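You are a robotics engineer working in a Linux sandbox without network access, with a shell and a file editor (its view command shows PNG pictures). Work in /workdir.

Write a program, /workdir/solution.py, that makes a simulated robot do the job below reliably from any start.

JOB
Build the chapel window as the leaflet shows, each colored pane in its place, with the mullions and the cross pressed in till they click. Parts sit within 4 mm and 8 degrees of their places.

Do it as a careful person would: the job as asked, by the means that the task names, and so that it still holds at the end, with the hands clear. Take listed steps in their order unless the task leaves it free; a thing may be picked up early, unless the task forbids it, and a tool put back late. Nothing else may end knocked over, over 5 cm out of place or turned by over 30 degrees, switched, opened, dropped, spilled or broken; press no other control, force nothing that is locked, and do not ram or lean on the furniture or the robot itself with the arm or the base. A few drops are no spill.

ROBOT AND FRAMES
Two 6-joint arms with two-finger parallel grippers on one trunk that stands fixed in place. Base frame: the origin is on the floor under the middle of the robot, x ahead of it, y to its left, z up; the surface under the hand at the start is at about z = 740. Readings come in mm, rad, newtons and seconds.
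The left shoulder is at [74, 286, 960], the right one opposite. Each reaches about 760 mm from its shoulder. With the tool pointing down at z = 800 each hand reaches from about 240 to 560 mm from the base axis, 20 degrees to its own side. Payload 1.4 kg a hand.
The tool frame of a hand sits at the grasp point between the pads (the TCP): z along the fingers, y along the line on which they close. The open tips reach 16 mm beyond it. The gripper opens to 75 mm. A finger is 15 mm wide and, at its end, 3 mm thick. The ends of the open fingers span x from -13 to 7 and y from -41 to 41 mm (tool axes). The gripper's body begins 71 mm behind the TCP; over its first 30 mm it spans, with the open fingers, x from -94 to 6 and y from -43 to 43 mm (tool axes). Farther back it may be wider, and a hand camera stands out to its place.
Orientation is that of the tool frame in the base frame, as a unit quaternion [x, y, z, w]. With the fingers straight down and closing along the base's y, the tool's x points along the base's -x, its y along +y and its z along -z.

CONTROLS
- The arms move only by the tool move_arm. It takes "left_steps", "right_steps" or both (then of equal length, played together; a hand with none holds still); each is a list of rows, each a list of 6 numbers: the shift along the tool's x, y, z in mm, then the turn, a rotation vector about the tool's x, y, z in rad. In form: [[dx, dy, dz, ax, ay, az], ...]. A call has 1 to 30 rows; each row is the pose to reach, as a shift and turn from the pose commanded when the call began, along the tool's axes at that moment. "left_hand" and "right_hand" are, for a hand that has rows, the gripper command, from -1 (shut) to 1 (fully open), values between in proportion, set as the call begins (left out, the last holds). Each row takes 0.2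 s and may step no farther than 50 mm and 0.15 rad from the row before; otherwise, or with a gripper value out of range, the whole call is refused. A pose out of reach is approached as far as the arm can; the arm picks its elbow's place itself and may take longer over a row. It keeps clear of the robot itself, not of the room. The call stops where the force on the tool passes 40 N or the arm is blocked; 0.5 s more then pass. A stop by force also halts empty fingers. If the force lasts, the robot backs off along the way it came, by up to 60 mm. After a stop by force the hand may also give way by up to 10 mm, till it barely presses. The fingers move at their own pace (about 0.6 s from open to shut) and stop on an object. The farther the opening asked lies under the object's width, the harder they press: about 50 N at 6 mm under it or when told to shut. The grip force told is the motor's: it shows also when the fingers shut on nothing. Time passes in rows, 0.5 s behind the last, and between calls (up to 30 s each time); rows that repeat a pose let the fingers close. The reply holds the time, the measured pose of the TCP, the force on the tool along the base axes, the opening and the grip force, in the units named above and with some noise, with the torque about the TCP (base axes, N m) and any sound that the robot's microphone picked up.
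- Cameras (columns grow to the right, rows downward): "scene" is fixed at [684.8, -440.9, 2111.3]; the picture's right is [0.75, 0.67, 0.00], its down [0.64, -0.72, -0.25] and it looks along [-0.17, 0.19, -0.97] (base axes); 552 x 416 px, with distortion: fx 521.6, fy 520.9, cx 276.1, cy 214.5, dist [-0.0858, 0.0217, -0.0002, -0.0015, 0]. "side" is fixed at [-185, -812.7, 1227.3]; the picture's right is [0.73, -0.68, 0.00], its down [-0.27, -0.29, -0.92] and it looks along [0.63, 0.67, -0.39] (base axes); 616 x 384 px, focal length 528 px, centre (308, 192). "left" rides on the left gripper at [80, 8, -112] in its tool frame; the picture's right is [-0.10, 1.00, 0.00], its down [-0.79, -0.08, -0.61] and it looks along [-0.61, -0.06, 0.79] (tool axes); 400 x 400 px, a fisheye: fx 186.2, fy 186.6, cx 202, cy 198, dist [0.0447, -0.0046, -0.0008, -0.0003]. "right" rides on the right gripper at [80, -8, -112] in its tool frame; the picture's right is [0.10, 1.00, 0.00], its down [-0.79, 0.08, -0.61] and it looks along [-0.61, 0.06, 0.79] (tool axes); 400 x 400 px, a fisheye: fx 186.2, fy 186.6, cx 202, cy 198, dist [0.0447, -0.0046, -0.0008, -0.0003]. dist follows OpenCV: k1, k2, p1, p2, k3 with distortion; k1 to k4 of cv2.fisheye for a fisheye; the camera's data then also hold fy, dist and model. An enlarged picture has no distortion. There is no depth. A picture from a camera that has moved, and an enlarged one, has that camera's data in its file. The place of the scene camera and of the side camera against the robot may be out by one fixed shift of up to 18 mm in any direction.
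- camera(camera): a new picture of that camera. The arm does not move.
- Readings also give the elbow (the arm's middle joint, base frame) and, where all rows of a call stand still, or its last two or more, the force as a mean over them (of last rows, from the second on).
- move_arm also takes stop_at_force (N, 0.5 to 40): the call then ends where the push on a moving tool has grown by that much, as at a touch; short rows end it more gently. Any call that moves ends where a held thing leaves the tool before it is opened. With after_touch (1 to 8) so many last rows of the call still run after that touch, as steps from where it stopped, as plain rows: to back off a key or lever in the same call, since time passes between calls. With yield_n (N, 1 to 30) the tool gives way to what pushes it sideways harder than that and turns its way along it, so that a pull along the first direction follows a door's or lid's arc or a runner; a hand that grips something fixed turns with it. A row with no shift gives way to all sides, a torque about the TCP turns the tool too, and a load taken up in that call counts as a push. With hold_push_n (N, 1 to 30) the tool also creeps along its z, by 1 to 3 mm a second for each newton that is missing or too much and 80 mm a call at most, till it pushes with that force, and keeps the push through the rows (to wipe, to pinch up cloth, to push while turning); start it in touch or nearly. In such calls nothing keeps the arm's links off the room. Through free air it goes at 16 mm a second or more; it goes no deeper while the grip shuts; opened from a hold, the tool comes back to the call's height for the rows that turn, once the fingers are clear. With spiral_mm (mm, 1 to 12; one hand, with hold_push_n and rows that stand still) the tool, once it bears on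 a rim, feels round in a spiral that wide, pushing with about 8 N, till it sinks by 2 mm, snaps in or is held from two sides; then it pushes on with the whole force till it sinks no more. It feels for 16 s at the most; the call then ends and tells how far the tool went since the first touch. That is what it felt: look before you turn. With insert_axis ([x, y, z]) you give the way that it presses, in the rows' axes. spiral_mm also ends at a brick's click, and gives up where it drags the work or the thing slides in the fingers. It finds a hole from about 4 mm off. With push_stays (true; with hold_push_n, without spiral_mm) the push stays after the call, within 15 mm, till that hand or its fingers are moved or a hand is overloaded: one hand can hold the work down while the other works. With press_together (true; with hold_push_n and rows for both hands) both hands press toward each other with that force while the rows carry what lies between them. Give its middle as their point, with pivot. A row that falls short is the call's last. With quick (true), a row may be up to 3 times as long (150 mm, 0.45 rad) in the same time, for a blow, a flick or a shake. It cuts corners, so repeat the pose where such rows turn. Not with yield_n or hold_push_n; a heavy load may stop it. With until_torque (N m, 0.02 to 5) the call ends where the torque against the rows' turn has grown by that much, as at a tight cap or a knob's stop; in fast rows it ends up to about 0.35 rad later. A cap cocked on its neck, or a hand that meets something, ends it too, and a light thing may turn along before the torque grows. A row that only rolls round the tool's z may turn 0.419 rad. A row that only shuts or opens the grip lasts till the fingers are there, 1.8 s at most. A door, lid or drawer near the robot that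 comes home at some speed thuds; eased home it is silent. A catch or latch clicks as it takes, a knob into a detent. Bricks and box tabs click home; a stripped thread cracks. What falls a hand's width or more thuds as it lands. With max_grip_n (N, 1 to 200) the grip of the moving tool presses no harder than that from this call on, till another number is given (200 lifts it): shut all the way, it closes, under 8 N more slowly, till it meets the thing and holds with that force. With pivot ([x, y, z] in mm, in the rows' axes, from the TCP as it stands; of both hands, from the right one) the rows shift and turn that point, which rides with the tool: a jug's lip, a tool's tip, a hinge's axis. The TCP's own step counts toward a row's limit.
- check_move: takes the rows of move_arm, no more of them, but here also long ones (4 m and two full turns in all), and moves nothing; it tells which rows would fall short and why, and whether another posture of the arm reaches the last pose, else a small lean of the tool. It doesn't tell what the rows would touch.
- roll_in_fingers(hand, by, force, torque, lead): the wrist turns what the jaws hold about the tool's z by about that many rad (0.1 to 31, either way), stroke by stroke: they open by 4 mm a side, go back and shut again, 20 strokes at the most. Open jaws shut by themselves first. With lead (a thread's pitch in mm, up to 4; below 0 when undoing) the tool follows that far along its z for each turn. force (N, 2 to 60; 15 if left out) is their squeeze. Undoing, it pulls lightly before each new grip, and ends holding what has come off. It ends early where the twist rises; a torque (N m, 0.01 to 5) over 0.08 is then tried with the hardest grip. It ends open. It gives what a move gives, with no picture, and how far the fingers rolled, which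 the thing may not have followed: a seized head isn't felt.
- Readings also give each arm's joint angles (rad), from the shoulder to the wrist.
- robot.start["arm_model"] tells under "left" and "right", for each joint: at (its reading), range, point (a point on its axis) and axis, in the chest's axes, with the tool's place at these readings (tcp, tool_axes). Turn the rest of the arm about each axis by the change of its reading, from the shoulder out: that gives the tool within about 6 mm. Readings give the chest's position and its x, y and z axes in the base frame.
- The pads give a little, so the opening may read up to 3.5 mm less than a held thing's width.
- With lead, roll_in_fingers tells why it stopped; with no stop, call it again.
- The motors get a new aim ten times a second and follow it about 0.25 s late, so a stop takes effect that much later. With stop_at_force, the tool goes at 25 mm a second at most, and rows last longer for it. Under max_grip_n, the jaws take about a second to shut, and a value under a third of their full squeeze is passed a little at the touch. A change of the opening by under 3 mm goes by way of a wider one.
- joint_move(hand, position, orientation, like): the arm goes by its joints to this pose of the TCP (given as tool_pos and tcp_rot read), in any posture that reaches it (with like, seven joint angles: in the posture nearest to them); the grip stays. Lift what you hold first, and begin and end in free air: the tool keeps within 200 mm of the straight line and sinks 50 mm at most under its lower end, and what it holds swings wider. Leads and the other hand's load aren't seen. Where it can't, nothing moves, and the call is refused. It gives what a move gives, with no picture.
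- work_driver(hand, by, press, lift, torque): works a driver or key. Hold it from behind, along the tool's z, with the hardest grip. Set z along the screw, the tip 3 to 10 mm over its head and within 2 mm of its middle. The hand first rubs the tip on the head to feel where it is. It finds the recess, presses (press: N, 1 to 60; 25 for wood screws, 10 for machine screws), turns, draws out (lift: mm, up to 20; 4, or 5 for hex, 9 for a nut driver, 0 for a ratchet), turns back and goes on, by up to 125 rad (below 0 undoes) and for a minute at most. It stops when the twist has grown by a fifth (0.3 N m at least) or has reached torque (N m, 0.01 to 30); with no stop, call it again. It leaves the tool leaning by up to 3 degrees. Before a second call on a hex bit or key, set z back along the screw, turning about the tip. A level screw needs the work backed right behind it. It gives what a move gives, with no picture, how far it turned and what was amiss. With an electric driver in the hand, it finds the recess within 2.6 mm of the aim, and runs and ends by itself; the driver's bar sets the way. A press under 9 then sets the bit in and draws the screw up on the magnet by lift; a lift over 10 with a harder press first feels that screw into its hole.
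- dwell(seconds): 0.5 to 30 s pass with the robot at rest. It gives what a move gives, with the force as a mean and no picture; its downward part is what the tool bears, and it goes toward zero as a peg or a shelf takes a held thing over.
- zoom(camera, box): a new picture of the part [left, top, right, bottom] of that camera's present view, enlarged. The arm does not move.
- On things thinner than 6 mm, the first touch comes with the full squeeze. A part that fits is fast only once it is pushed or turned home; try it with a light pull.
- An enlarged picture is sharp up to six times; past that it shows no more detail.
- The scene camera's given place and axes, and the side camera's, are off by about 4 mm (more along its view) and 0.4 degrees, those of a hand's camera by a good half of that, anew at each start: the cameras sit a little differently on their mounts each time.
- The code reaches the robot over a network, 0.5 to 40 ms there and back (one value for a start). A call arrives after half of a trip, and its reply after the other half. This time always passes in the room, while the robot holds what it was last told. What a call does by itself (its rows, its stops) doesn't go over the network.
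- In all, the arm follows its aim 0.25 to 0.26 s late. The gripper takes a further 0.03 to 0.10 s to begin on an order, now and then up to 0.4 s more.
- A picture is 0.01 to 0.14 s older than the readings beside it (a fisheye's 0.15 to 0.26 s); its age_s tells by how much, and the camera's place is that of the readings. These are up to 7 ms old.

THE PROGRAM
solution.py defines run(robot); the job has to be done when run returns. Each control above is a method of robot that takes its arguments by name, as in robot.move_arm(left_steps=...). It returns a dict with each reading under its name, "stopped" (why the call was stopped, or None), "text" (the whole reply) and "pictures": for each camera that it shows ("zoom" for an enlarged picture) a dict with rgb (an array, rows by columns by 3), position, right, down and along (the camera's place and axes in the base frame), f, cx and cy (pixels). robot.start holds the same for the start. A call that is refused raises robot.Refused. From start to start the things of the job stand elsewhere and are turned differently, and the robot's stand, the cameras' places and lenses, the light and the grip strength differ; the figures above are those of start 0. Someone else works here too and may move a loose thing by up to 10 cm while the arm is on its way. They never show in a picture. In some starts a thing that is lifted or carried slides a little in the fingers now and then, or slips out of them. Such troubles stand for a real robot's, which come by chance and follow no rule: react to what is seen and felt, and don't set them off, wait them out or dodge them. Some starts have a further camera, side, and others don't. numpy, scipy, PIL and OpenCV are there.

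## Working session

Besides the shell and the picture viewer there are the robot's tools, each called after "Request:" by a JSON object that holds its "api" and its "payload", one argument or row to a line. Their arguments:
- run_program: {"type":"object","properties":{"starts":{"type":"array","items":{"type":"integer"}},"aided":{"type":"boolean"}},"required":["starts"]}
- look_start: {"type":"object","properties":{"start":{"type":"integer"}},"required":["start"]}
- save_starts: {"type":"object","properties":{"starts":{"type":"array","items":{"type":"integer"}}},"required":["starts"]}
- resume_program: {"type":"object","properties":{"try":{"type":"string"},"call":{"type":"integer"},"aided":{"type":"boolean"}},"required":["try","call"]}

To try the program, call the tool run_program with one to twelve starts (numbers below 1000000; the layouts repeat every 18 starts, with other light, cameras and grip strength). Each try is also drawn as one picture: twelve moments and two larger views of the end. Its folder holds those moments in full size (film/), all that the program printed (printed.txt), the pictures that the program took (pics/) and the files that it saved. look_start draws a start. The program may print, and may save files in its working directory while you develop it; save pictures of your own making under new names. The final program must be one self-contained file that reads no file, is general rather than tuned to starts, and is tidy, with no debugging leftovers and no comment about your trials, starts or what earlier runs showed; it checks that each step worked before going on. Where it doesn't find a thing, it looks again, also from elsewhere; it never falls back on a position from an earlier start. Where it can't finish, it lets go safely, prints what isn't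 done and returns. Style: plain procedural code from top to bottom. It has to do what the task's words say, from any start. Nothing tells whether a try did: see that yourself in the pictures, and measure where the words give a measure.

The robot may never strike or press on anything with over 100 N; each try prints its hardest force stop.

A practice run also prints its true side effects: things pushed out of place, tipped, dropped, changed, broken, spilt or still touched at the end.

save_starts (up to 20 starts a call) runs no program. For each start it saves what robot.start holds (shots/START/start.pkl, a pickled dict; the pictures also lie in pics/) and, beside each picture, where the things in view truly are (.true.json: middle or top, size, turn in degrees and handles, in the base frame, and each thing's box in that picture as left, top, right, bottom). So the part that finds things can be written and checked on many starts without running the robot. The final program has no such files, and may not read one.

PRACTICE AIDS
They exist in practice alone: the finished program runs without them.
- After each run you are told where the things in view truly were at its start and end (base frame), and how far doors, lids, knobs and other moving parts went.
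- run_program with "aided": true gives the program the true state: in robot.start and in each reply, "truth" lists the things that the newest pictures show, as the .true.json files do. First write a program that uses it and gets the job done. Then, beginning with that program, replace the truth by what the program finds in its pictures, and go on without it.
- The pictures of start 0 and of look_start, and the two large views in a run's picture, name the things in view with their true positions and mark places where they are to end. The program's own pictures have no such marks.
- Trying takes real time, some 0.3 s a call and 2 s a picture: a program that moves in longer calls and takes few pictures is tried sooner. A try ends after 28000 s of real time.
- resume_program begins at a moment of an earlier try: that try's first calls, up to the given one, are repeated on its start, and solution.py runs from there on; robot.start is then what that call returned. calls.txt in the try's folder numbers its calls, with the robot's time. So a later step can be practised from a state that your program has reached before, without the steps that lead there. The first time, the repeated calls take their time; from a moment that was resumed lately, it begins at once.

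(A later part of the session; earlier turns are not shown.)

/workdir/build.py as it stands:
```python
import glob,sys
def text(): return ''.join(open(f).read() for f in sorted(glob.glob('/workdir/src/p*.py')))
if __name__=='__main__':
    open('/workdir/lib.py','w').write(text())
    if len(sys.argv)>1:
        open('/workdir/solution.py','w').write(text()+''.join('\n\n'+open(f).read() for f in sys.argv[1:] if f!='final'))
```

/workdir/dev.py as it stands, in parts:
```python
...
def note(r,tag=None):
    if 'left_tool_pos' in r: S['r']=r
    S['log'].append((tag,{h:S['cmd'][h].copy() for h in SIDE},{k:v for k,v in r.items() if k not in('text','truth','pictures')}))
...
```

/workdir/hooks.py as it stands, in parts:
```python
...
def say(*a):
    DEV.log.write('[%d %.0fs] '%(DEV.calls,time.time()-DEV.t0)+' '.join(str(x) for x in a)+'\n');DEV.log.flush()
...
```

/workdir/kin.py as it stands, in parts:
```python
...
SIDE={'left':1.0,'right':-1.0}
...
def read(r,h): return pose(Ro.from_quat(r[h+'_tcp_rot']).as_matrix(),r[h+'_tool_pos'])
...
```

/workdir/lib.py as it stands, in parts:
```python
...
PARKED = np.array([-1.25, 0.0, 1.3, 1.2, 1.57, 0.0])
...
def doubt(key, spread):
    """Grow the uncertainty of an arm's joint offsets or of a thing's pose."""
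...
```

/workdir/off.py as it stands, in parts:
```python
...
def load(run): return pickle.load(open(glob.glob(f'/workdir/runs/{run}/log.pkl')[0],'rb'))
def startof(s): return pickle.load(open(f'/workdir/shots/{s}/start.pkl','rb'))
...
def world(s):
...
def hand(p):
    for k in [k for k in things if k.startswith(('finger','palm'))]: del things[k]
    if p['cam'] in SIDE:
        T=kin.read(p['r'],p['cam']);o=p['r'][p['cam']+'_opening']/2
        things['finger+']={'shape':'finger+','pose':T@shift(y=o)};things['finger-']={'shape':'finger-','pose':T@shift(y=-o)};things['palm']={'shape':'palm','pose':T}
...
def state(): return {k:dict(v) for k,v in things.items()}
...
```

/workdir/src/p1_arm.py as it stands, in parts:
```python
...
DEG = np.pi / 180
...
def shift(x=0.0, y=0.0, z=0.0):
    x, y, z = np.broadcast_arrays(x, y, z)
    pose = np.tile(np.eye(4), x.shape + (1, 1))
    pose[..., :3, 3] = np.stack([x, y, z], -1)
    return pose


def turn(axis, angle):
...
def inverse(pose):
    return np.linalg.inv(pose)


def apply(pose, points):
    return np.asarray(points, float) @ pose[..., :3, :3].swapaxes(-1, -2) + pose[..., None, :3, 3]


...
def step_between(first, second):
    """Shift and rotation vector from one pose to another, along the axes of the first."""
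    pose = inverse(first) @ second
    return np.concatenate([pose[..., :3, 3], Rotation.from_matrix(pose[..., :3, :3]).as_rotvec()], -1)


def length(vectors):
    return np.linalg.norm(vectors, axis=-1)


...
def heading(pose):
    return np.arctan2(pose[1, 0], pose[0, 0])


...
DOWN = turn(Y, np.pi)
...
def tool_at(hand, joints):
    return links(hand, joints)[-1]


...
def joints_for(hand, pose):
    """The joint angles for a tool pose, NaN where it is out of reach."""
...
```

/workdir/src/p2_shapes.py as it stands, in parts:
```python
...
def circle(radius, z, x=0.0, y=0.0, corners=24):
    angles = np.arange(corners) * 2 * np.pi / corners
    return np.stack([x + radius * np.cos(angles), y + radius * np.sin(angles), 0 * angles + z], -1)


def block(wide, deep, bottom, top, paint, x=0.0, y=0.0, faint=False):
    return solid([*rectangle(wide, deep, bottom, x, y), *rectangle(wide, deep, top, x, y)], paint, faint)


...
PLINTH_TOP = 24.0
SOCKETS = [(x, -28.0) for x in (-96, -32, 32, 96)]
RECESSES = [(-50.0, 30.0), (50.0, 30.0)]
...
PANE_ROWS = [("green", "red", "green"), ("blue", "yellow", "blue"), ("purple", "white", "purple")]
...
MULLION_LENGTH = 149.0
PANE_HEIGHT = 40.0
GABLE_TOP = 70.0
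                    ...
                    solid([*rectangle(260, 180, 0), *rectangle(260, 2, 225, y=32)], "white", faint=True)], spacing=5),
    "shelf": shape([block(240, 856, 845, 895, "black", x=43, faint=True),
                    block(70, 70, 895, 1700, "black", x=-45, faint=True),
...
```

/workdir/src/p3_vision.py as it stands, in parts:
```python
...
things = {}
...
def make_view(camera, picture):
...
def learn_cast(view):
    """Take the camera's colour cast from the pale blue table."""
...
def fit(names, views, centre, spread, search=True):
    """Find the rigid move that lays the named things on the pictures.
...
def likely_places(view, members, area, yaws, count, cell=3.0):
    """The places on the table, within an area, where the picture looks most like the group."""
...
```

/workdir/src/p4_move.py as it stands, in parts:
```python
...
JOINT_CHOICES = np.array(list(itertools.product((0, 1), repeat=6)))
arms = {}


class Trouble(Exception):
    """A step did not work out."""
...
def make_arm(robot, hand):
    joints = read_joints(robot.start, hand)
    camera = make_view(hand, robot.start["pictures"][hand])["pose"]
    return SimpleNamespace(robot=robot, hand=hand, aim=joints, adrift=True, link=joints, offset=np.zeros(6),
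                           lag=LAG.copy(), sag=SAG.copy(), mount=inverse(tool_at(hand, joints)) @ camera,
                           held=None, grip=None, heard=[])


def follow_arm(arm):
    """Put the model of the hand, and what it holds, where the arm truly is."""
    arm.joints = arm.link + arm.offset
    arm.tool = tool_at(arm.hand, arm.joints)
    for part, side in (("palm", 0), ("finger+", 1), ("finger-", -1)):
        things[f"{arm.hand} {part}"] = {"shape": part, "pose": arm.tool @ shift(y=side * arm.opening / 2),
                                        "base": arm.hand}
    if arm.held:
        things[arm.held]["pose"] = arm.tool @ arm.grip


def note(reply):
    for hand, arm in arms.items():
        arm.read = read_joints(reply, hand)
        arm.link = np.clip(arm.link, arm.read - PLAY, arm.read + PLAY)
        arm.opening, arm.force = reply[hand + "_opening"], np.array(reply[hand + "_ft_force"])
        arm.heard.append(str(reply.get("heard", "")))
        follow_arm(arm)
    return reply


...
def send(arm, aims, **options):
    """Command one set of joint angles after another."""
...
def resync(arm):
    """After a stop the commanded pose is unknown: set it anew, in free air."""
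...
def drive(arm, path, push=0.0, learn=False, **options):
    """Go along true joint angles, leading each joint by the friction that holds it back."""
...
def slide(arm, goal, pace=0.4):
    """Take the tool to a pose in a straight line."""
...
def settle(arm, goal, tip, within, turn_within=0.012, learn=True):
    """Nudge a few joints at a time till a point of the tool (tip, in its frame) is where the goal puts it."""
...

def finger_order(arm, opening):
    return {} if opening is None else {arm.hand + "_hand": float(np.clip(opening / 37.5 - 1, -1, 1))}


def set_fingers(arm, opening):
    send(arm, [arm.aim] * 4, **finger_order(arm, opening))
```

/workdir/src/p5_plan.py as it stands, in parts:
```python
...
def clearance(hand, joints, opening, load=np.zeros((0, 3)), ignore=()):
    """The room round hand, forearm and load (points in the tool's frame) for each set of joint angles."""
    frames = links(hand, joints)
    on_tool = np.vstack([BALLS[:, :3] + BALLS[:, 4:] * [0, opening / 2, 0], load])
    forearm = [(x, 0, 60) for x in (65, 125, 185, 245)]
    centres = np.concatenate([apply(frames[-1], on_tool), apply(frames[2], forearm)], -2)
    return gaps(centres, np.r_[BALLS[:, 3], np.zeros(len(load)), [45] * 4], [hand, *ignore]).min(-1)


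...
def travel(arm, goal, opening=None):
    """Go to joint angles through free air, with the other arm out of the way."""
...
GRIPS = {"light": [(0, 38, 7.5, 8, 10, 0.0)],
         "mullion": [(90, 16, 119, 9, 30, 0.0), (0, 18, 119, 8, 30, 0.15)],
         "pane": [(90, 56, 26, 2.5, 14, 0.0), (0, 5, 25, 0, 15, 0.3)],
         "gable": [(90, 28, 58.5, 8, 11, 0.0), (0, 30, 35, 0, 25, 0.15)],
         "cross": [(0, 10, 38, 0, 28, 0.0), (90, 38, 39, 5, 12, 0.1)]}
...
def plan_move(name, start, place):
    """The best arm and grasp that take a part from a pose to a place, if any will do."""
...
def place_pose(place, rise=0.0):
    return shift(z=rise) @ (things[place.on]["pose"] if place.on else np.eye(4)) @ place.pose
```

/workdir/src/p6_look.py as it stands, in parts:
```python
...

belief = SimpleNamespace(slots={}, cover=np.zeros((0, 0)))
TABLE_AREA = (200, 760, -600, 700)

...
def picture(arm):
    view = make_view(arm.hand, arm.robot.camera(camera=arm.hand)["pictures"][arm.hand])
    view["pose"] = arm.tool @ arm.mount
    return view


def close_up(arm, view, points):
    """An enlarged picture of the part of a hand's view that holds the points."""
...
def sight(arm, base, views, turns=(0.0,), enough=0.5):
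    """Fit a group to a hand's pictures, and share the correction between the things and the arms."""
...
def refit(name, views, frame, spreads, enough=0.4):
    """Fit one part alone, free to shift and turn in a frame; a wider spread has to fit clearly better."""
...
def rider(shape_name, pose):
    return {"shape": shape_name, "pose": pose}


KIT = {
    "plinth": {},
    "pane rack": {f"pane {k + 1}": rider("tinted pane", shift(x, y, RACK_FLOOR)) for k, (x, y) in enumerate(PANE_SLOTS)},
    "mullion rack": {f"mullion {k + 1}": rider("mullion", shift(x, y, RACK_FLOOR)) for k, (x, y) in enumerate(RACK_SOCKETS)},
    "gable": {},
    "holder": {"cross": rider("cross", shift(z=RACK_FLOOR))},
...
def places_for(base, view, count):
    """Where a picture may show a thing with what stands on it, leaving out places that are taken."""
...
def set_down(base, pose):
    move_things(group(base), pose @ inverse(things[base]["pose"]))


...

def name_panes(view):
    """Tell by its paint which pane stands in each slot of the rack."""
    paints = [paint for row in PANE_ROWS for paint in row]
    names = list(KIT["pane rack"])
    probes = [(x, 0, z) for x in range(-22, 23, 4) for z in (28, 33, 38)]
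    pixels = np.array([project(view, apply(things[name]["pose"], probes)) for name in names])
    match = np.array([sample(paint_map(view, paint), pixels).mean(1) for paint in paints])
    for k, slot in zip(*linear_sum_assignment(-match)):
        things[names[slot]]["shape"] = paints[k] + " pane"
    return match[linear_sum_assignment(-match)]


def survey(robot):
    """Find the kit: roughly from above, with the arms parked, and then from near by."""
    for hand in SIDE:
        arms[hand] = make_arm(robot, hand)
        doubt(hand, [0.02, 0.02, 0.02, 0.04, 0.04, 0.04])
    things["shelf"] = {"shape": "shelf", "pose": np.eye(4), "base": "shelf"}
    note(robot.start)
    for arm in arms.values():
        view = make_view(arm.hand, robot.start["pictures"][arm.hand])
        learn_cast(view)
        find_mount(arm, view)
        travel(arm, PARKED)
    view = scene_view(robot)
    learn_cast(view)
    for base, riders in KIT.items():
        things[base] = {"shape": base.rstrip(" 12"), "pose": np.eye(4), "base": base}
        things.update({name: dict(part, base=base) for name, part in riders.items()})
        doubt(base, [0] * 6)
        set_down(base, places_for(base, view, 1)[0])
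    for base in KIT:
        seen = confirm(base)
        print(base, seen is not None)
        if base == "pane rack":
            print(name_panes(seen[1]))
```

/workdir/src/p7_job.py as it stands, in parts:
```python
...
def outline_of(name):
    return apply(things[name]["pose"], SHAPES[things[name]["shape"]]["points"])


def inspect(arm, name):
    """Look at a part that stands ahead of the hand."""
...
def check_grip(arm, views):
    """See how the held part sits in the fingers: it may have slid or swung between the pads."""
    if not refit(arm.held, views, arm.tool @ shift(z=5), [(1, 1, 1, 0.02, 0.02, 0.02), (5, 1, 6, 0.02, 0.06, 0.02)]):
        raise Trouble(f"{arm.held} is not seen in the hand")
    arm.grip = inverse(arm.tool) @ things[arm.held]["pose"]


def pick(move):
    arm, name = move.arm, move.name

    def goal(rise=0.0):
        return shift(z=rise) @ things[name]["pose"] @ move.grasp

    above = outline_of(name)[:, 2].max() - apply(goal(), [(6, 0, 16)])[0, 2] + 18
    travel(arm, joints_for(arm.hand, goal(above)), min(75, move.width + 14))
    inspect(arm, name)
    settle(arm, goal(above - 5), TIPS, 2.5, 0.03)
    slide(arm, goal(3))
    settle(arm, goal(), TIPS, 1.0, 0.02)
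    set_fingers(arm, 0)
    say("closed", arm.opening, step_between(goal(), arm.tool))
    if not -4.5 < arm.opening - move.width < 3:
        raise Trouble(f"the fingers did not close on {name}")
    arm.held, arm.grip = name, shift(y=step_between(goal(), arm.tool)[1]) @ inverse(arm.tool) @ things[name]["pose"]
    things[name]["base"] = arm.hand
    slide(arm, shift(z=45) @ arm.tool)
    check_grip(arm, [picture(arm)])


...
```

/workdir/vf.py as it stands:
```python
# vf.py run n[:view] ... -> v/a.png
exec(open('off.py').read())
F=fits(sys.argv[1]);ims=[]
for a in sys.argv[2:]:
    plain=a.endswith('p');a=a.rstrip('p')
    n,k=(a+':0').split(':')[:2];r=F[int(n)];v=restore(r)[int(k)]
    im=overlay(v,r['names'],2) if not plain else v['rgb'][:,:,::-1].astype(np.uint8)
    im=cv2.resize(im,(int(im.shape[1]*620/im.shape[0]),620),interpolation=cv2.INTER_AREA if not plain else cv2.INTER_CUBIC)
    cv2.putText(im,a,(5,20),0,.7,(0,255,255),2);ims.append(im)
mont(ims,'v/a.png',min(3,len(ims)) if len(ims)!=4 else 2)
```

View /workdir/v/a.png

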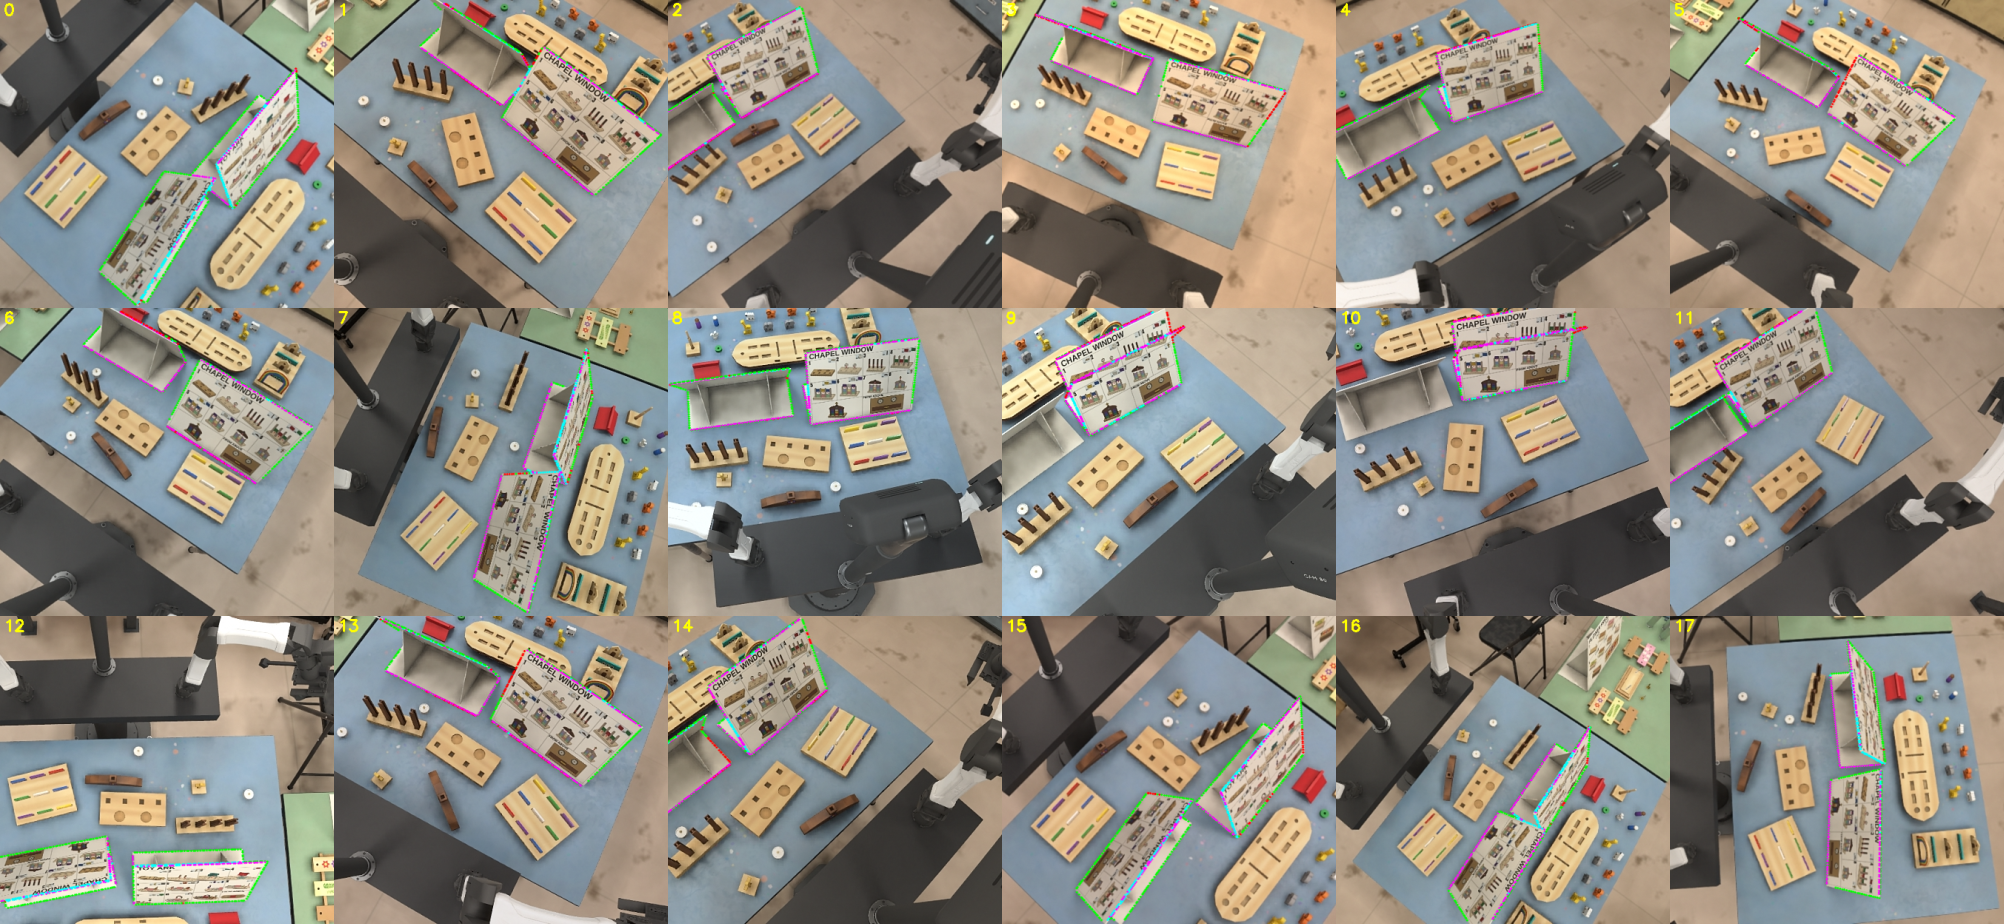

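```bash
cd /workdir && python3 vf.py 019_start7 134 134:1 137 137:1 136 139:1 && sed -n 342,350p runs/019_start7/dev.txt
```

```text
[423 1053s] ===== gable cost 0.18 0.1s
[423 1053s] gable right 30 tilt 24
[426 1059s]   fit#129 gable 1 found 0.88 move [1.6 6.1 2.2] [ 0.4 -0.2  0.1]
[427 1060s]     settle (2.5, 0.03) (1.0 1.3 1.8|0.3)
[433 1066s]     settle (1.0, 0.02) (0.2 1.8 0.5|0.2) (-1.1 -0.3 -0.0|0.5) (0.3 1.1 0.1|0.2) (0.9 0.5 0.1|0.4) (0.4 0.6 0.2|0.3)
[434 1067s] closed 30.0 [-0.57 -0.41  0.07  0.    0.   -0.  ]
[436 1070s]   fit#130 gable 1 found 0.87 move [-0.2  1.6 -1.4] [-0.9  0.5  0.5]
[436 1071s]   fit#131 gable 1 found 0.85 move [-0.4  2.2 -2.1] [-1.7  0.4  0.5]
[439 1078s]   fit#132 gable 2 found 0.85 move [-0.2  0.4 -0.4] [-0.7  0.1  0.2]
```

View /workdir/v/a.png

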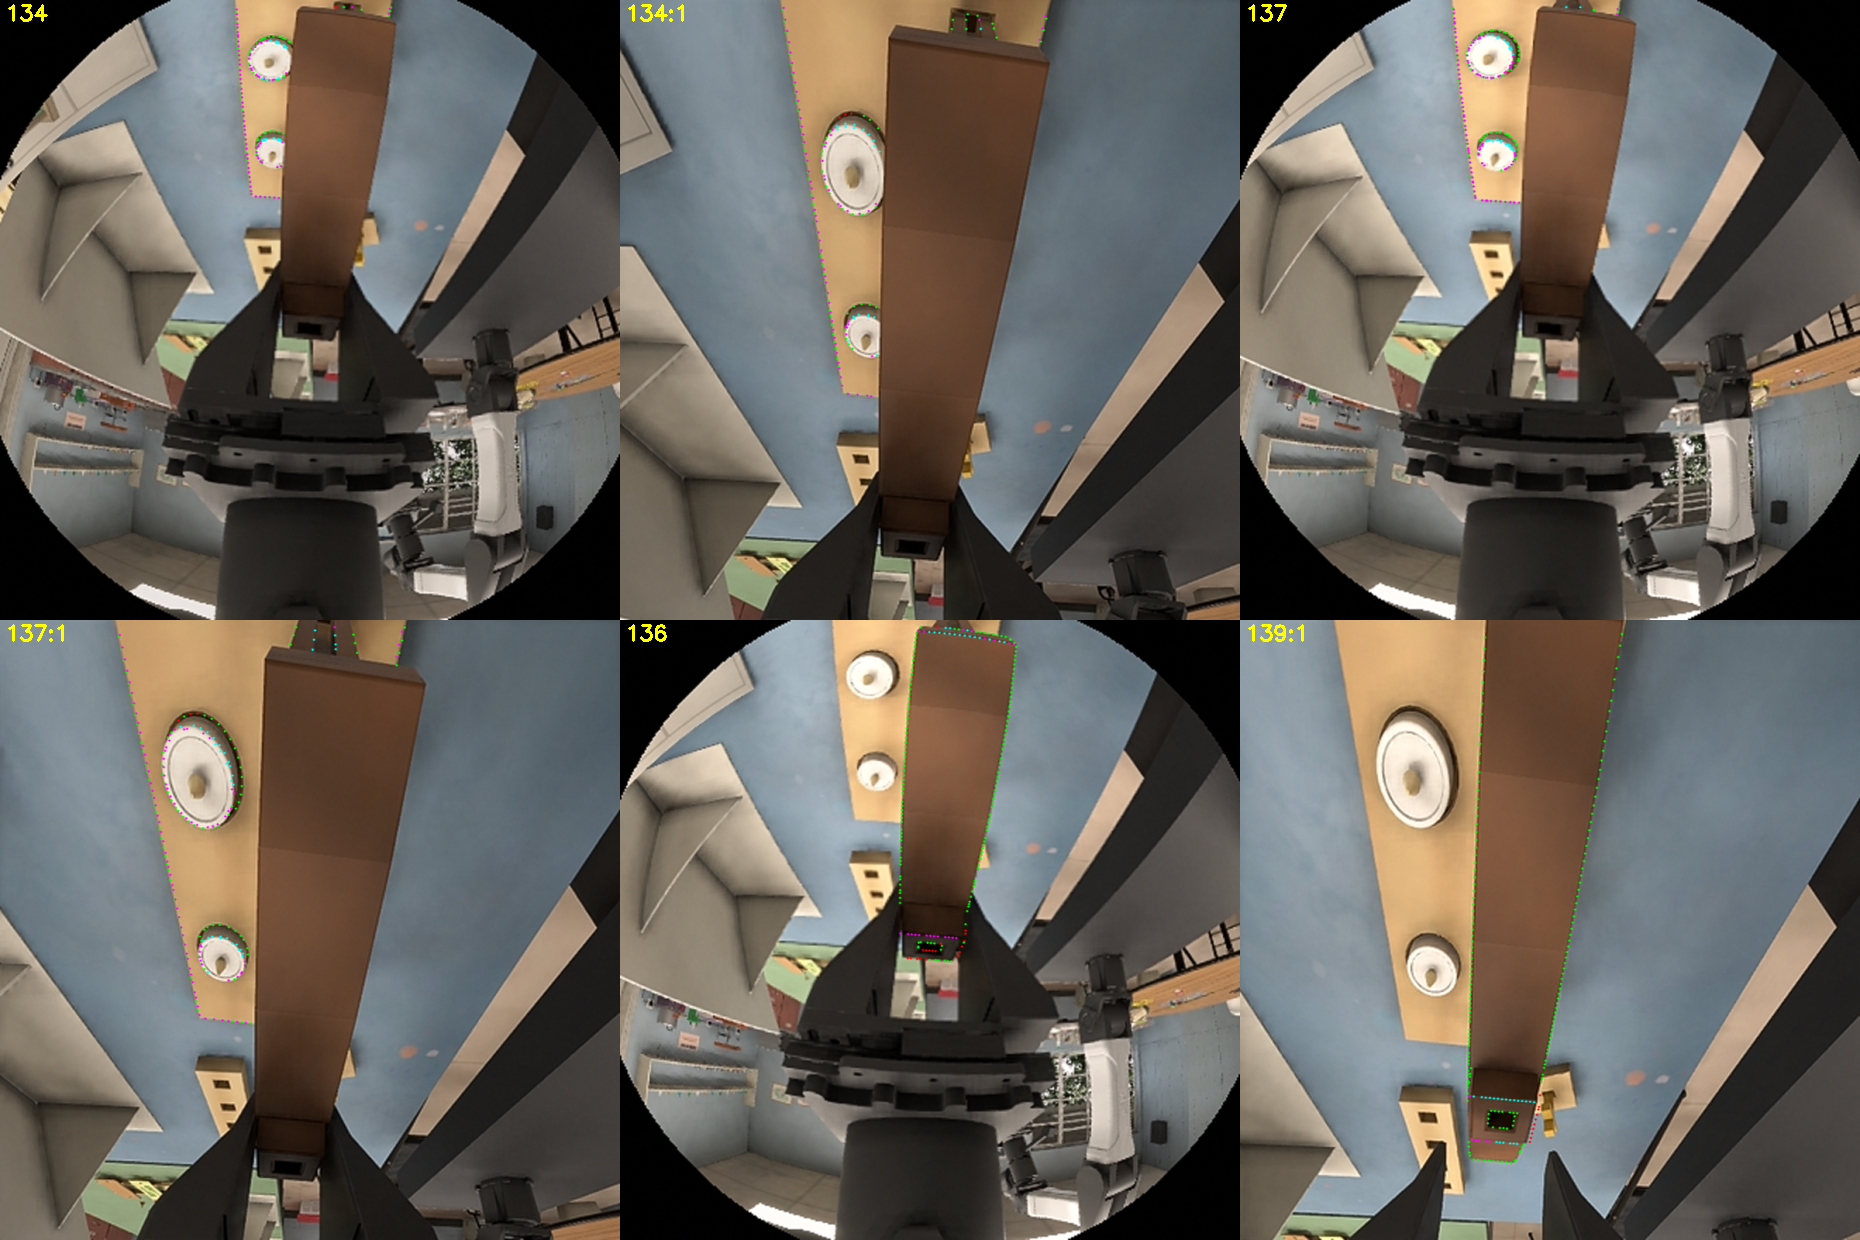

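```bash
cd /workdir && python3 - <<'EOF'
def sub(p,a,b,n=1):
    s=open(p).read();assert a in s,(p,a);open(p,'w').write(s.replace(a,b) if n==0 else s.replace(a,b,n))
def between(p,a,b,new):
    s=open(p).read();i=s.index(a);j=s.index(b,i) if b else len(s);open(p,'w').write(s[:i]+new+s[j:])
open('ed.py','w').write('''def sub(p,a,b,n=1):
    p='/workdir/'+p;s=open(p).read();assert a in s,(p,a);open(p,'w').write(s.replace(a,b) if n==0 else s.replace(a,b,n))
def between(p,a,b,new):
    p='/workdir/'+p;s=open(p).read();i=s.index(a);j=s.index(b,i) if b else len(s);open(p,'w').write(s[:i]+new+s[j:])
''')
sub('src/p2_shapes.py','block(240, 856, 845, 895, "black", x=43, faint=True)','block(260, 876, 830, 905, "black", x=43, faint=True)')
sub('src/p4_move.py','''        arm.heard.append(str(reply.get("heard", "")))
        follow_arm(arm)
''','''        follow_arm(arm)
    sounds = str(reply.get("heard", ""))
    belief.latched += sounds.count("snap") - sounds.count("pop")
''')
sub('src/p4_move.py','held=None, grip=None, heard=[])','held=None, grip=None)')
sub('src/p4_move.py','arms = {}\n','arms = {}\nbelief = SimpleNamespace(slots={}, cover=np.zeros((0, 0)), latched=0)\n')
sub('src/p6_look.py','belief = SimpleNamespace(slots={}, cover=np.zeros((0, 0)))\n','')
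sub('src/p4_move.py','def finger_order(','''def relax(arm):
    """Rock the aims within the joints' friction, so that the hand stops bearing on what it touches."""
    send(arm, arm.read + arm.sag + np.outer([1, 1, -1, -1, 0.6, -0.6, 0], 0.9 * arm.lag))


def finger_order(''')
sub('src/p5_plan.py','[hand, *ignore]).min(-1)','[*SIDE, *ignore]).min(-1)')
sub('src/p5_plan.py','''"mullion": [(90, 16, 119, 9, 30, 0.0), (0, 18, 119, 8, 30, 0.15)],
         "pane": [(90, 56, 26, 2.5, 14, 0.0), (0, 5, 25, 0, 15, 0.3)],
         "gable": [(90, 28, 58.5, 8, 11, 0.0), (0, 30, 35, 0, 25, 0.15)],''','''"mullion": [(90, 16, 119, 9, 30, 0.0), (0, 18, 119, 8, 30, 0.15), (90, 16, 139, 0, 10, 1.0)],
         "pane": [(90, 56, 20, 2.5, 20, 0.0), (0, 5, 20, 0, 20, 0.3)],
         "gable": [(90, 28, 58, 8, 12, 0.0), (0, 30, 35, 0, 25, 1.2)],''')
sub('src/p6_look.py','def name_panes(','''def find_stands(view):
    """The leaflet's stand, and one that turns its back on the robot, rise behind the kit."""
    for name, facing in (("leaflet stand", -90), ("other stand", 90)):
        taken = [thing["pose"][:3, 3] for thing in things.values() if thing["shape"] == "stand"]
        yaws, fits = (facing + np.arange(-24, 25, 4)) * DEG, []
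        for _, pose in likely_places(view, [rider("stand", np.eye(4))], (560, 950, -600, 700), yaws, 4, cell=8.0):
            if all(length(pose[:3, 3] - other) > 300 for other in taken):
                things[name] = {"shape": "stand", "pose": pose, "base": name}
                move, found, _ = fit([name], [view], pose[:3, 3], np.eye(6)[:, [0, 1, 5]] * [25, 25, 0.06])
                fits.append((found, move @ pose))
        if fits:
            things[name]["pose"] = max(fits, key=lambda result: result[0])[1]


def name_panes(''')
sub('src/p6_look.py','''    learn_cast(view)
    for base, riders''','''    learn_cast(view)
    find_stands(view)
    for base, riders''')
between('src/p7_job.py','def pick(move):',None,'''def grab(move):
    arm, name = move.arm, move.name

    def goal(rise=0.0):
        return shift(z=rise) @ things[name]["pose"] @ move.grasp

    above = outline_of(name)[:, 2].max() - apply(goal(), [(6, 0, 16)])[0, 2] + 18
    travel(arm, joints_for(arm.hand, goal(above)), min(75, move.width + 14))
    inspect(arm, name)
    settle(arm, goal(above - 5), TIPS, 2.5, 0.03)
    slide(arm, goal(3))
    settle(arm, goal(), TIPS, 1.0, 0.02)
    set_fingers(arm, 0)
    say("closed", arm.opening, step_between(goal(), arm.tool))
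    if not -4.5 < arm.opening - move.width < 3:
        raise Trouble(f"the fingers did not close on {name}")
    arm.held, arm.grip = name, shift(y=step_between(goal(), arm.tool)[1]) @ inverse(arm.tool) @ things[name]["pose"]
    things[name]["base"] = arm.hand


def pick(move):
    grab(move)
    slide(move.arm, shift(z=45) @ move.arm.tool)
    check_grip(move.arm, [picture(move.arm)])


def press_home(arm, catches):
    """Push the held part straight down till so many catches have been heard to take."""
    for push in (2, 4, 6, 9, 12, 16, 20, 24):
        if belief.latched >= catches:
            break
        drive(arm, [joints_for(arm.hand, shift(z=-1.5) @ arm.tool)], push)
        say("push", push, arm.force, belief.latched)
    relax(arm)
    say("relaxed", arm.force, belief.latched)


def let_go(move):
    arm, name, place = move.arm, move.name, move.place
    arm.held = None
    things[name].update(base="plinth", pose=place_pose(place) @ move.twist)
    set_fingers(arm, move.width + 10)
    slide(arm, shift(z=50) @ arm.tool)
    view = picture(arm)
    sight(arm, "plinth", [view])
    before = things[name]["pose"]
    refit(name, [view, close_up(arm, view, outline_of(name))], before, [(1, 1, 3, 0.02, 0.02, 0.02)])
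    say("placed", name, step_between(before, things[name]["pose"]), "latched", belief.latched)
    things[name]["pose"] = before


def put(move):
    arm, name, place = move.arm, move.name, move.place

    def goal(rise):
        return place_pose(place, rise) @ move.twist @ inverse(arm.grip)

    def miss():
        return apply(inverse(place_pose(place) @ move.twist) @ things[name]["pose"], [foot])[0] - foot

    def foot_in_tool():
        return apply(arm.grip, [foot])[0]

    def look():
        view = picture(arm)
        mouth = apply(place_pose(place, place.entry), circle(place.span, 0, corners=8))
        views = [view, close_up(arm, view, np.vstack([mouth, apply(things[name]["pose"], [foot])]))]
        check_grip(arm, views)
        if not sight(arm, "plinth", views):
            raise Trouble("the plinth is not where it was")
        say("look", miss() - [0, 0, place.entry])

    foot = apply(inverse(move.twist), [(0, 0, 0)])[0]
    travel(arm, joints_for(arm.hand, goal(place.entry + 25)))
    look()
    for attempt in range(4):
        settle(arm, goal(place.entry + 8), foot_in_tool(), 2.5, 0.03)
        look()
        settle(arm, goal(place.entry + 2), foot_in_tool(), 0.7, 0.015)
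        say("over", miss() - [0, 0, place.entry], arm.force)
        if place.release > place.entry:
            break
        for depth in (-2.0, -5.0):
            slide(arm, goal(max(place.entry + depth, -0.5)))
            say("at", depth, miss() - [0, 0, place.entry], arm.force)
        if miss()[2] < place.entry - 2.5:
            break
    else:
        raise Trouble(f"{name} does not go in")
    if place.catches:
        slide(arm, goal(0))
        say("down", miss(), arm.force)
        press_home(arm, place.catches)
    let_go(move)


def reseat(name, place, catches):
    """Take hold of a part that sits in its place, and press it home again."""
    move = plan_move(name, things[name]["pose"], place)
    say("reseat", name, move.cost)
    if np.isfinite(move.cost):
        move.twist = np.eye(4)
        grab(move)
        press_home(move.arm, catches)
        let_go(move)


TIPS = (0, 0, 10)
RECESS_DEPTH, SOCKET_DEPTH, GABLE_DEPTH, BOSS_DEPTH = 6.0, 16.0, 11.0, 12.0
MULLION_TOP = PLINTH_TOP - SOCKET_DEPTH + MULLION_LENGTH


def leaflet():
    """The leaflet's steps in their order: the shape of the part, and its place."""
    def place(x, y, z, entry, span, release=0.0, catches=0, on="plinth"):
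        return SimpleNamespace(on=on, pose=shift(x, y, z), entry=entry, span=span, release=release, catches=catches)

    window = SOCKETS[0][1]
    steps = [("light", place(x, y, PLINTH_TOP - RECESS_DEPTH, RECESS_DEPTH, 25)) for x, y in RECESSES]
    steps += [("mullion", place(x, y, PLINTH_TOP - SOCKET_DEPTH, SOCKET_DEPTH, 25, catches=k + 1))
              for k, (x, y) in enumerate(SOCKETS)]
    for row, paints in enumerate(PANE_ROWS):
        z = PLINTH_TOP + row * PANE_HEIGHT
        steps += [(paint + " pane", place(x, window, z, MULLION_TOP - z, 42, release=MULLION_TOP - z + 2))
                  for x, paint in zip((-64, 0, 64), paints)]
    steps.append(("gable", place(0, window, MULLION_TOP - GABLE_DEPTH, GABLE_DEPTH, 110)))
    steps.append(("cross", place(0, 0, GABLE_TOP - BOSS_DEPTH, BOSS_DEPTH, 22, catches=5, on="gable")))
    return steps
''')
EOF
cat > t21.py <<'EOF'
exec(open('off.py').read())
out={}
for s in range(18):
    P=load('00[89]_start%d'%s)['pics'];p=P[0] if isinstance(P,list) else P['scene']
    things.clear();v=make_view('scene',p);learn_cast(v);t=time.time();find_stands(v)
    for base,riders in KIT.items():
        things[base]={"shape":base.rstrip(" 12"),"pose":np.eye(4),"base":base}
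        things.update({name:dict(part,base=base) for name,part in riders.items()})
        set_down(base,places_for(base,v,1)[0])
    out[s]=state();print(s,[(t['pose'][:2,3].round().tolist(),round(heading(t['pose'])/DEG)) for n,t in things.items() if 'stand' in n or n=='holder'])
pickle.dump(out,open('stands.pkl','wb'))
EOF
python3 t21.py
cat > t15.py <<'EOF'
exec(open('off.py').read())
ST=pickle.load(open('stands.pkl','rb'))
def full_world(s):
    world(s);S=startof(s)
    for n in ('leaflet stand','other stand','holder','cross'): things[n]=dict(ST[s][n])
    for n,t in things.items(): t['base']=n
    things['shelf']={'shape':'shelf','pose':np.eye(4),'base':'shelf'}
    for h in SIDE: arms[h]=make_arm(SimpleNamespace(start=S),h)
if __name__=='__main__':
  for s in map(int,sys.argv[1:]):
    full_world(s);out=[]
    for shape_name,place in leaflet():
        names=[n for n,t in things.items() if t['shape']==shape_name and (t['base']!='plinth')]
        t=time.time();move=min((plan_move(n,things[n]['pose'],place) for n in names),key=lambda m:m.cost)
        n=move.name if np.isfinite(move.cost) else names[0]
        out.append('%s%d/%d(%.1f)'%(move.arm.hand[0],move.width,np.arccos(-move.grasp[2,2])/DEG,move.cost) if np.isfinite(move.cost) else '--')
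        things[n].update(base='plinth',pose=place_pose(place))
    print(s,' '.join(out),flush=True)
EOF
python3 t15.py 0 1 2 3 4 5 6 7 8 > a.txt & python3 t15.py 9 10 11 12 13 14 15 16 17 > b.txt; wait; cat a.txt b.txt
```

```text
0 [([697.0, -323.0], -81), ([747.0, 140.0], 90), ([419.0, 174.0], 120)]
1 [([743.0, -242.0], -94), ([804.0, 212.0], 90), ([335.0, 186.0], 120)]
2 [([810.0, -201.0], -93), ([819.0, 259.0], 90), ([482.0, 261.0], 30)]
3 [([736.0, -163.0], -82), ([788.0, 351.0], 90), ([335.0, 324.0], 75)]
4 [([721.0, -289.0], -100), ([752.0, 208.0], 90), ([320.0, 171.0], 90)]
5 [([763.0, -218.0], -93), ([776.0, 260.0], 90), ([392.0, 327.0], 90)]
6 [([739.0, -152.0], -91), ([860.0, 363.0], 90), ([497.0, 420.0], 75)]
7 [([663.0, -267.0], -85), ([716.0, 201.0], 90), ([323.0, 183.0], 105)]
8 [([654.0, -178.0], -89), ([699.0, 305.0], 90), ([368.0, 390.0], 0)]
9 [([687.0, -252.0], -97), ([706.0, 204.0], 90), ([260.0, 177.0], 105)]
10 [([796.0, -168.0], -97), ([813.0, 305.0], 90), ([458.0, 294.0], 15)]
11 [([765.0, -309.0], -87), ([749.0, 137.0], 90), ([329.0, 120.0], 90)]
12 [([718.0, -207.0], -80), ([747.0, 291.0], 90), ([407.0, 342.0], 90)]
13 [([675.0, -321.0], -100), ([707.0, 162.0], 89), ([224.0, 141.0], 75)]
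14 [([755.0, -274.0], -87), ([772.0, 214.0], 89), ([299.0, 228.0], 120)]
15 [([631.0, -280.0], -85), ([767.0, 216.0], 90), ([359.0, 282.0], 90)]
16 [([727.0, -187.0], -88), ([760.0, 259.0], 90), ([266.0, 219.0], 105)]
17 [([676.0, -287.0], -97), ([749.0, 193.0], 90), ([380.0, 249.0], 60)]
0 r38/24(0.1) r38/24(0.0) l16/24(0.1) l16/32(0.2) l16/48(0.5) l16/64(0.7) r56/40(0.3) r5/32(0.7) r56/24(0.0) r56/40(0.5) r56/32(0.2) r56/24(0.0) r56/40(0.3) r56/32(0.2) r5/32(0.6) r30/40(1.5) r38/40(0.5)
1 l38/24(0.0) l38/24(0.0) l16/40(0.3) l16/40(0.3) l16/40(0.3) l16/48(0.5) r56/40(0.4) r5/32(0.8) r5/48(1.2) r56/40(0.4) r5/32(0.8) r5/48(0.9) r56/40(0.4) r5/40(0.7) r5/48(1.9) r30/40(1.5) r10/56(0.6)
2 l38/24(0.0) l38/24(0.1) l16/32(0.2) l16/32(0.2) l16/40(0.3) l16/40(0.4) r56/56(0.6) r56/40(0.3) r56/24(0.1) r56/56(0.6) r56/40(0.3) r56/24(0.1) r5/48(0.8) r56/40(0.3) r56/24(0.1) r30/56(3.1) l38/40(0.4)
3 l38/24(0.0) l38/24(0.0) l16/32(0.3) l16/40(0.3) l16/40(0.4) l16/48(0.5) -- l56/48(0.5) -- l56/56(0.7) -- r56/56(0.7) -- l5/48(2.3) r56/48(1.5) l28/32(0.2) l38/32(0.4)
4 l38/24(0.0) l38/40(0.3) l16/24(0.0) l16/24(0.1) l16/40(0.3) l16/56(0.6) r56/40(0.4) r5/32(0.7) r56/24(0.0) r56/40(0.4) r56/32(0.2) r5/32(0.5) r56/40(0.4) r56/32(0.2) r5/32(0.5) r30/40(1.5) r10/56(0.6)
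5 l38/24(0.0) l38/24(0.0) l18/40(0.9) l18/32(0.4) l16/24(0.3) l16/24(0.0) r56/40(0.3) l5/48(0.8) r56/32(0.6) r56/40(0.3) r56/40(0.3) r56/40(0.3) r56/40(0.3) r56/40(0.3) r56/40(0.3) l30/24(1.4) l10/40(0.4)
6 l38/24(0.0) -- l16/32(0.2) l16/32(0.2) l16/40(0.3) l16/48(0.5) -- l56/48(0.6) -- l56/56(1.1) -- r56/56(1.5) -- -- -- l28/32(0.2) l38/40(0.4)
7 l38/24(0.0) l38/24(0.1) l16/24(0.0) l16/24(0.0) l16/24(0.0) l16/32(0.2) r56/40(0.3) r56/24(0.0) r56/24(0.0) r56/40(0.3) r56/24(0.0) r5/24(0.3) r56/40(0.3) r56/24(0.0) r56/24(0.0) -- l10/40(0.3)
8 l38/24(0.0) l38/24(0.0) l16/24(0.0) l16/24(0.0) l16/24(0.0) l16/24(0.0) r56/48(0.6) l56/32(0.3) -- l56/48(0.5) l56/48(1.1) -- r56/48(0.6) r5/48(0.8) l56/56(1.9) r30/48(1.7) l38/32(0.3)
9 l38/24(0.0) l38/24(0.0) l16/56(0.7) l16/40(0.4) l16/32(0.2) l16/24(0.0) r56/32(0.2) -- -- r5/48(1.5) r56/40(0.4) -- r56/32(0.2) l5/48(1.0) -- l30/48(1.7) l10/56(1.4)
10 l38/24(0.0) -- l16/24(0.2) l16/24(1.2) -- -- r56/48(0.5) l5/32(0.6) -- r56/48(0.5) r56/48(0.6) r56/56(0.8) r56/48(0.5) r56/56(0.6) r56/48(2.4) l30/24(1.3) l10/40(0.3)
11 l38/24(0.1) l38/24(0.0) r16/56(0.6) l18/48(0.6) l16/40(0.3) l16/48(0.5) r56/24(0.0) r56/24(0.0) r56/24(0.1) r56/24(0.0) r56/24(0.0) r56/24(0.1) r56/24(0.0) r56/24(0.0) r56/24(0.1) r30/40(1.5) l10/56(0.6)
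12 l38/24(0.0) l38/24(0.0) l16/24(0.1) l16/24(0.1) l16/32(0.2) l16/32(0.2) -- l5/48(0.8) r5/48(0.9) l5/40(1.5) r56/48(1.8) r56/48(0.5) l5/48(1.6) r56/56(0.8) r56/48(0.5) l28/32(0.2) l38/32(0.4)
13 l38/24(0.1) l38/40(0.3) l16/24(0.0) l16/32(0.2) l16/40(0.4) r16/48(0.5) r56/32(0.2) r56/24(0.0) r56/24(0.0) r56/32(0.2) r56/24(0.0) r5/24(0.4) r56/32(0.2) r56/24(0.0) r5/24(0.4) r28/24(0.3) l10/56(0.9)
14 r38/24(0.0) l38/24(0.3) l16/64(0.9) l16/48(0.5) l16/32(0.2) l16/24(0.0) r56/32(0.2) r56/40(0.3) -- r56/32(0.2) r56/40(0.3) r56/48(0.5) r56/32(0.2) r56/40(0.3) r56/48(0.5) l30/48(1.7) l10/56(1.1)
15 l38/24(0.0) l38/24(0.0) l16/24(0.0) l16/24(0.1) l16/48(0.5) l16/64(1.1) r56/32(0.2) r5/32(1.0) r5/48(1.0) r56/32(0.2) r56/48(0.5) r5/48(0.9) r56/32(0.2) r5/40(0.6) r5/40(1.9) l30/40(1.5) r10/64(0.7)
16 l38/24(0.0) r38/32(0.2) l16/24(0.0) l16/24(0.0) l16/32(0.2) l16/48(0.5) r56/56(0.6) r56/40(0.4) r56/32(0.2) r56/56(0.6) r56/40(0.4) r56/32(0.2) r56/48(0.8) r56/40(0.4) r56/32(0.2) l28/40(0.3) l10/56(0.7)
17 l38/24(0.0) l38/40(0.3) l16/24(0.1) l16/32(0.2) l16/48(0.5) l16/64(0.8) r56/40(0.3) r5/40(0.6) r56/24(0.0) r56/40(0.3) r56/24(0.1) r56/24(0.0) r56/40(0.3) r56/24(0.1) r56/24(0.0) r30/40(1.5) r10/56(0.6)
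```

```bash
cd /workdir && cat > e5.py <<'EOF'
@guarded
def run(robot):
    for hand in SIDE:
        arms[hand]=make_arm(robot,hand);doubt(hand,[.02]*6)
    things["shelf"]={"shape":"shelf","pose":np.eye(4),"base":"shelf"}
    note(robot.start);travel(arms['left'],PARKED);arm=arms['right'];resync(arm);out=[]
    for y,psi,tilt,z in [(0,0,24,760),(0,0,24,800),(0,0,24,850),(0,0,0,760),(0,0,0,800),(0,0,0,830),(0,0,40,800),(0,90,24,760),(0,90,24,800),(0,90,0,800),(0,90,40,800),(0,60,24,790),(0,120,24,790),(0,150,0,800),(100,40,32,790),(-150,0,0,770),(-150,90,0,770),(0,90,24,860),(0,0,24,880)]:
        xs=np.r_[400,np.arange(370,170,-7)][:30]
        poses=shift(xs,y,z)@turn(Z,psi*DEG)@turn(Y,-tilt*DEG)@DOWN
        r=robot.check_move(right_steps=step_between(tool_at('right',arm.aim),poses).tolist())
        say(y,psi,tilt,z,r['text'][:420].replace('\n',' | '));out.append((y,psi,tilt,z,xs,r['text']))
    pickle.dump(out,open('chk.pkl','wb'))
EOF
python3 build.py hooks.py e5.py
```

```text
(no output)
```

Request:
{"api": "run_program", "payload": {
  "starts": [7],
  "aided": true
}}

```text
start 7: the simulator could not run this start; take another
```

```bash
cd /workdir; cat runs/020_start7/dev.txt | cut -c1-400
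```

```text
cat: runs/020_start7/dev.txt: No such file or directory
```

Request:
{"api": "run_program", "payload": {
  "starts": [4],
  "aided": true
}}

```text
start 4: the program ran to its end; ended at 10 s after 23 calls; force stops 0; side effects: none; picture: runs/021_start4/film.png
truly, at the start (base frame, mm): window plinth middle [478.0, -26.0, 752.0], turned -91.0 degrees; flameless tea light middle [441.0, 302.0, 758.0], turned 136.0 degrees; flameless tea light middle [455.0, 159.0, 758.0], turned 121.0 degrees; green pane middle [363.0, -372.0, 766.0], turned -97.0 degrees; red pane middle [312.0, -215.0, 766.0], turned -97.0 degrees; green pane middle [442.0, -306.0, 766.0], turned -97.0 degrees; blue pane middle [294.0, -364.0, 766.0], turned -97.0 degrees; yellow pane middle [451.0, -231.0, 766.0], turned -97.0 degrees; blue pane middle [381.0, -223.0, 766.0], turned -97.0 degrees; purple pane middle [433.0, -380.0, 766.0], turned -97.0 degrees; white pane middle [372.0, -298.0, 766.0], turned -97.0 degrees; purple pane middle [303.0, -289.0, 766.0], turned -97.0 degrees; window gable middle [266.0, -7.0, 775.0], turned 87.0 degrees; grooved mullion middle [538.0, 365.0, 820.0], turned -86.0 degrees; grooved mullion middle [542.0, 309.0, 820.0], turned -86.0 degrees; grooved mullion middle [546.0, 253.0, 820.0], turned -86.0 degrees
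truly, at the end (base frame, mm): window plinth middle [478.0, -26.0, 752.0], turned -91.0 degrees; flameless tea light middle [441.0, 302.0, 758.0], turned 136.0 degrees; flameless tea light middle [455.0, 159.0, 758.0], turned 121.0 degrees; green pane middle [363.0, -372.0, 766.0], turned -97.0 degrees; red pane middle [312.0, -215.0, 766.0], turned -97.0 degrees; green pane middle [442.0, -306.0, 766.0], turned -97.0 degrees; blue pane middle [294.0, -364.0, 766.0], turned -97.0 degrees; yellow pane middle [451.0, -231.0, 766.0], turned -97.0 degrees; blue pane middle [381.0, -223.0, 766.0], turned -97.0 degrees; purple pane middle [433.0, -380.0, 766.0], turned -97.0 degrees; white pane middle [372.0, -298.0, 766.0], turned -97.0 degrees; purple pane middle [303.0, -289.0, 766.0], turned -97.0 degrees; window gable middle [266.0, -7.0, 775.0], turned 87.0 degrees; grooved mullion middle [538.0, 365.0, 820.0], turned -86.0 degrees; grooved mullion middle [542.0, 309.0, 820.0], turned -86.0 degrees; grooved mullion middle [546.0, 253.0, 820.0], turned -86.0 degrees
```

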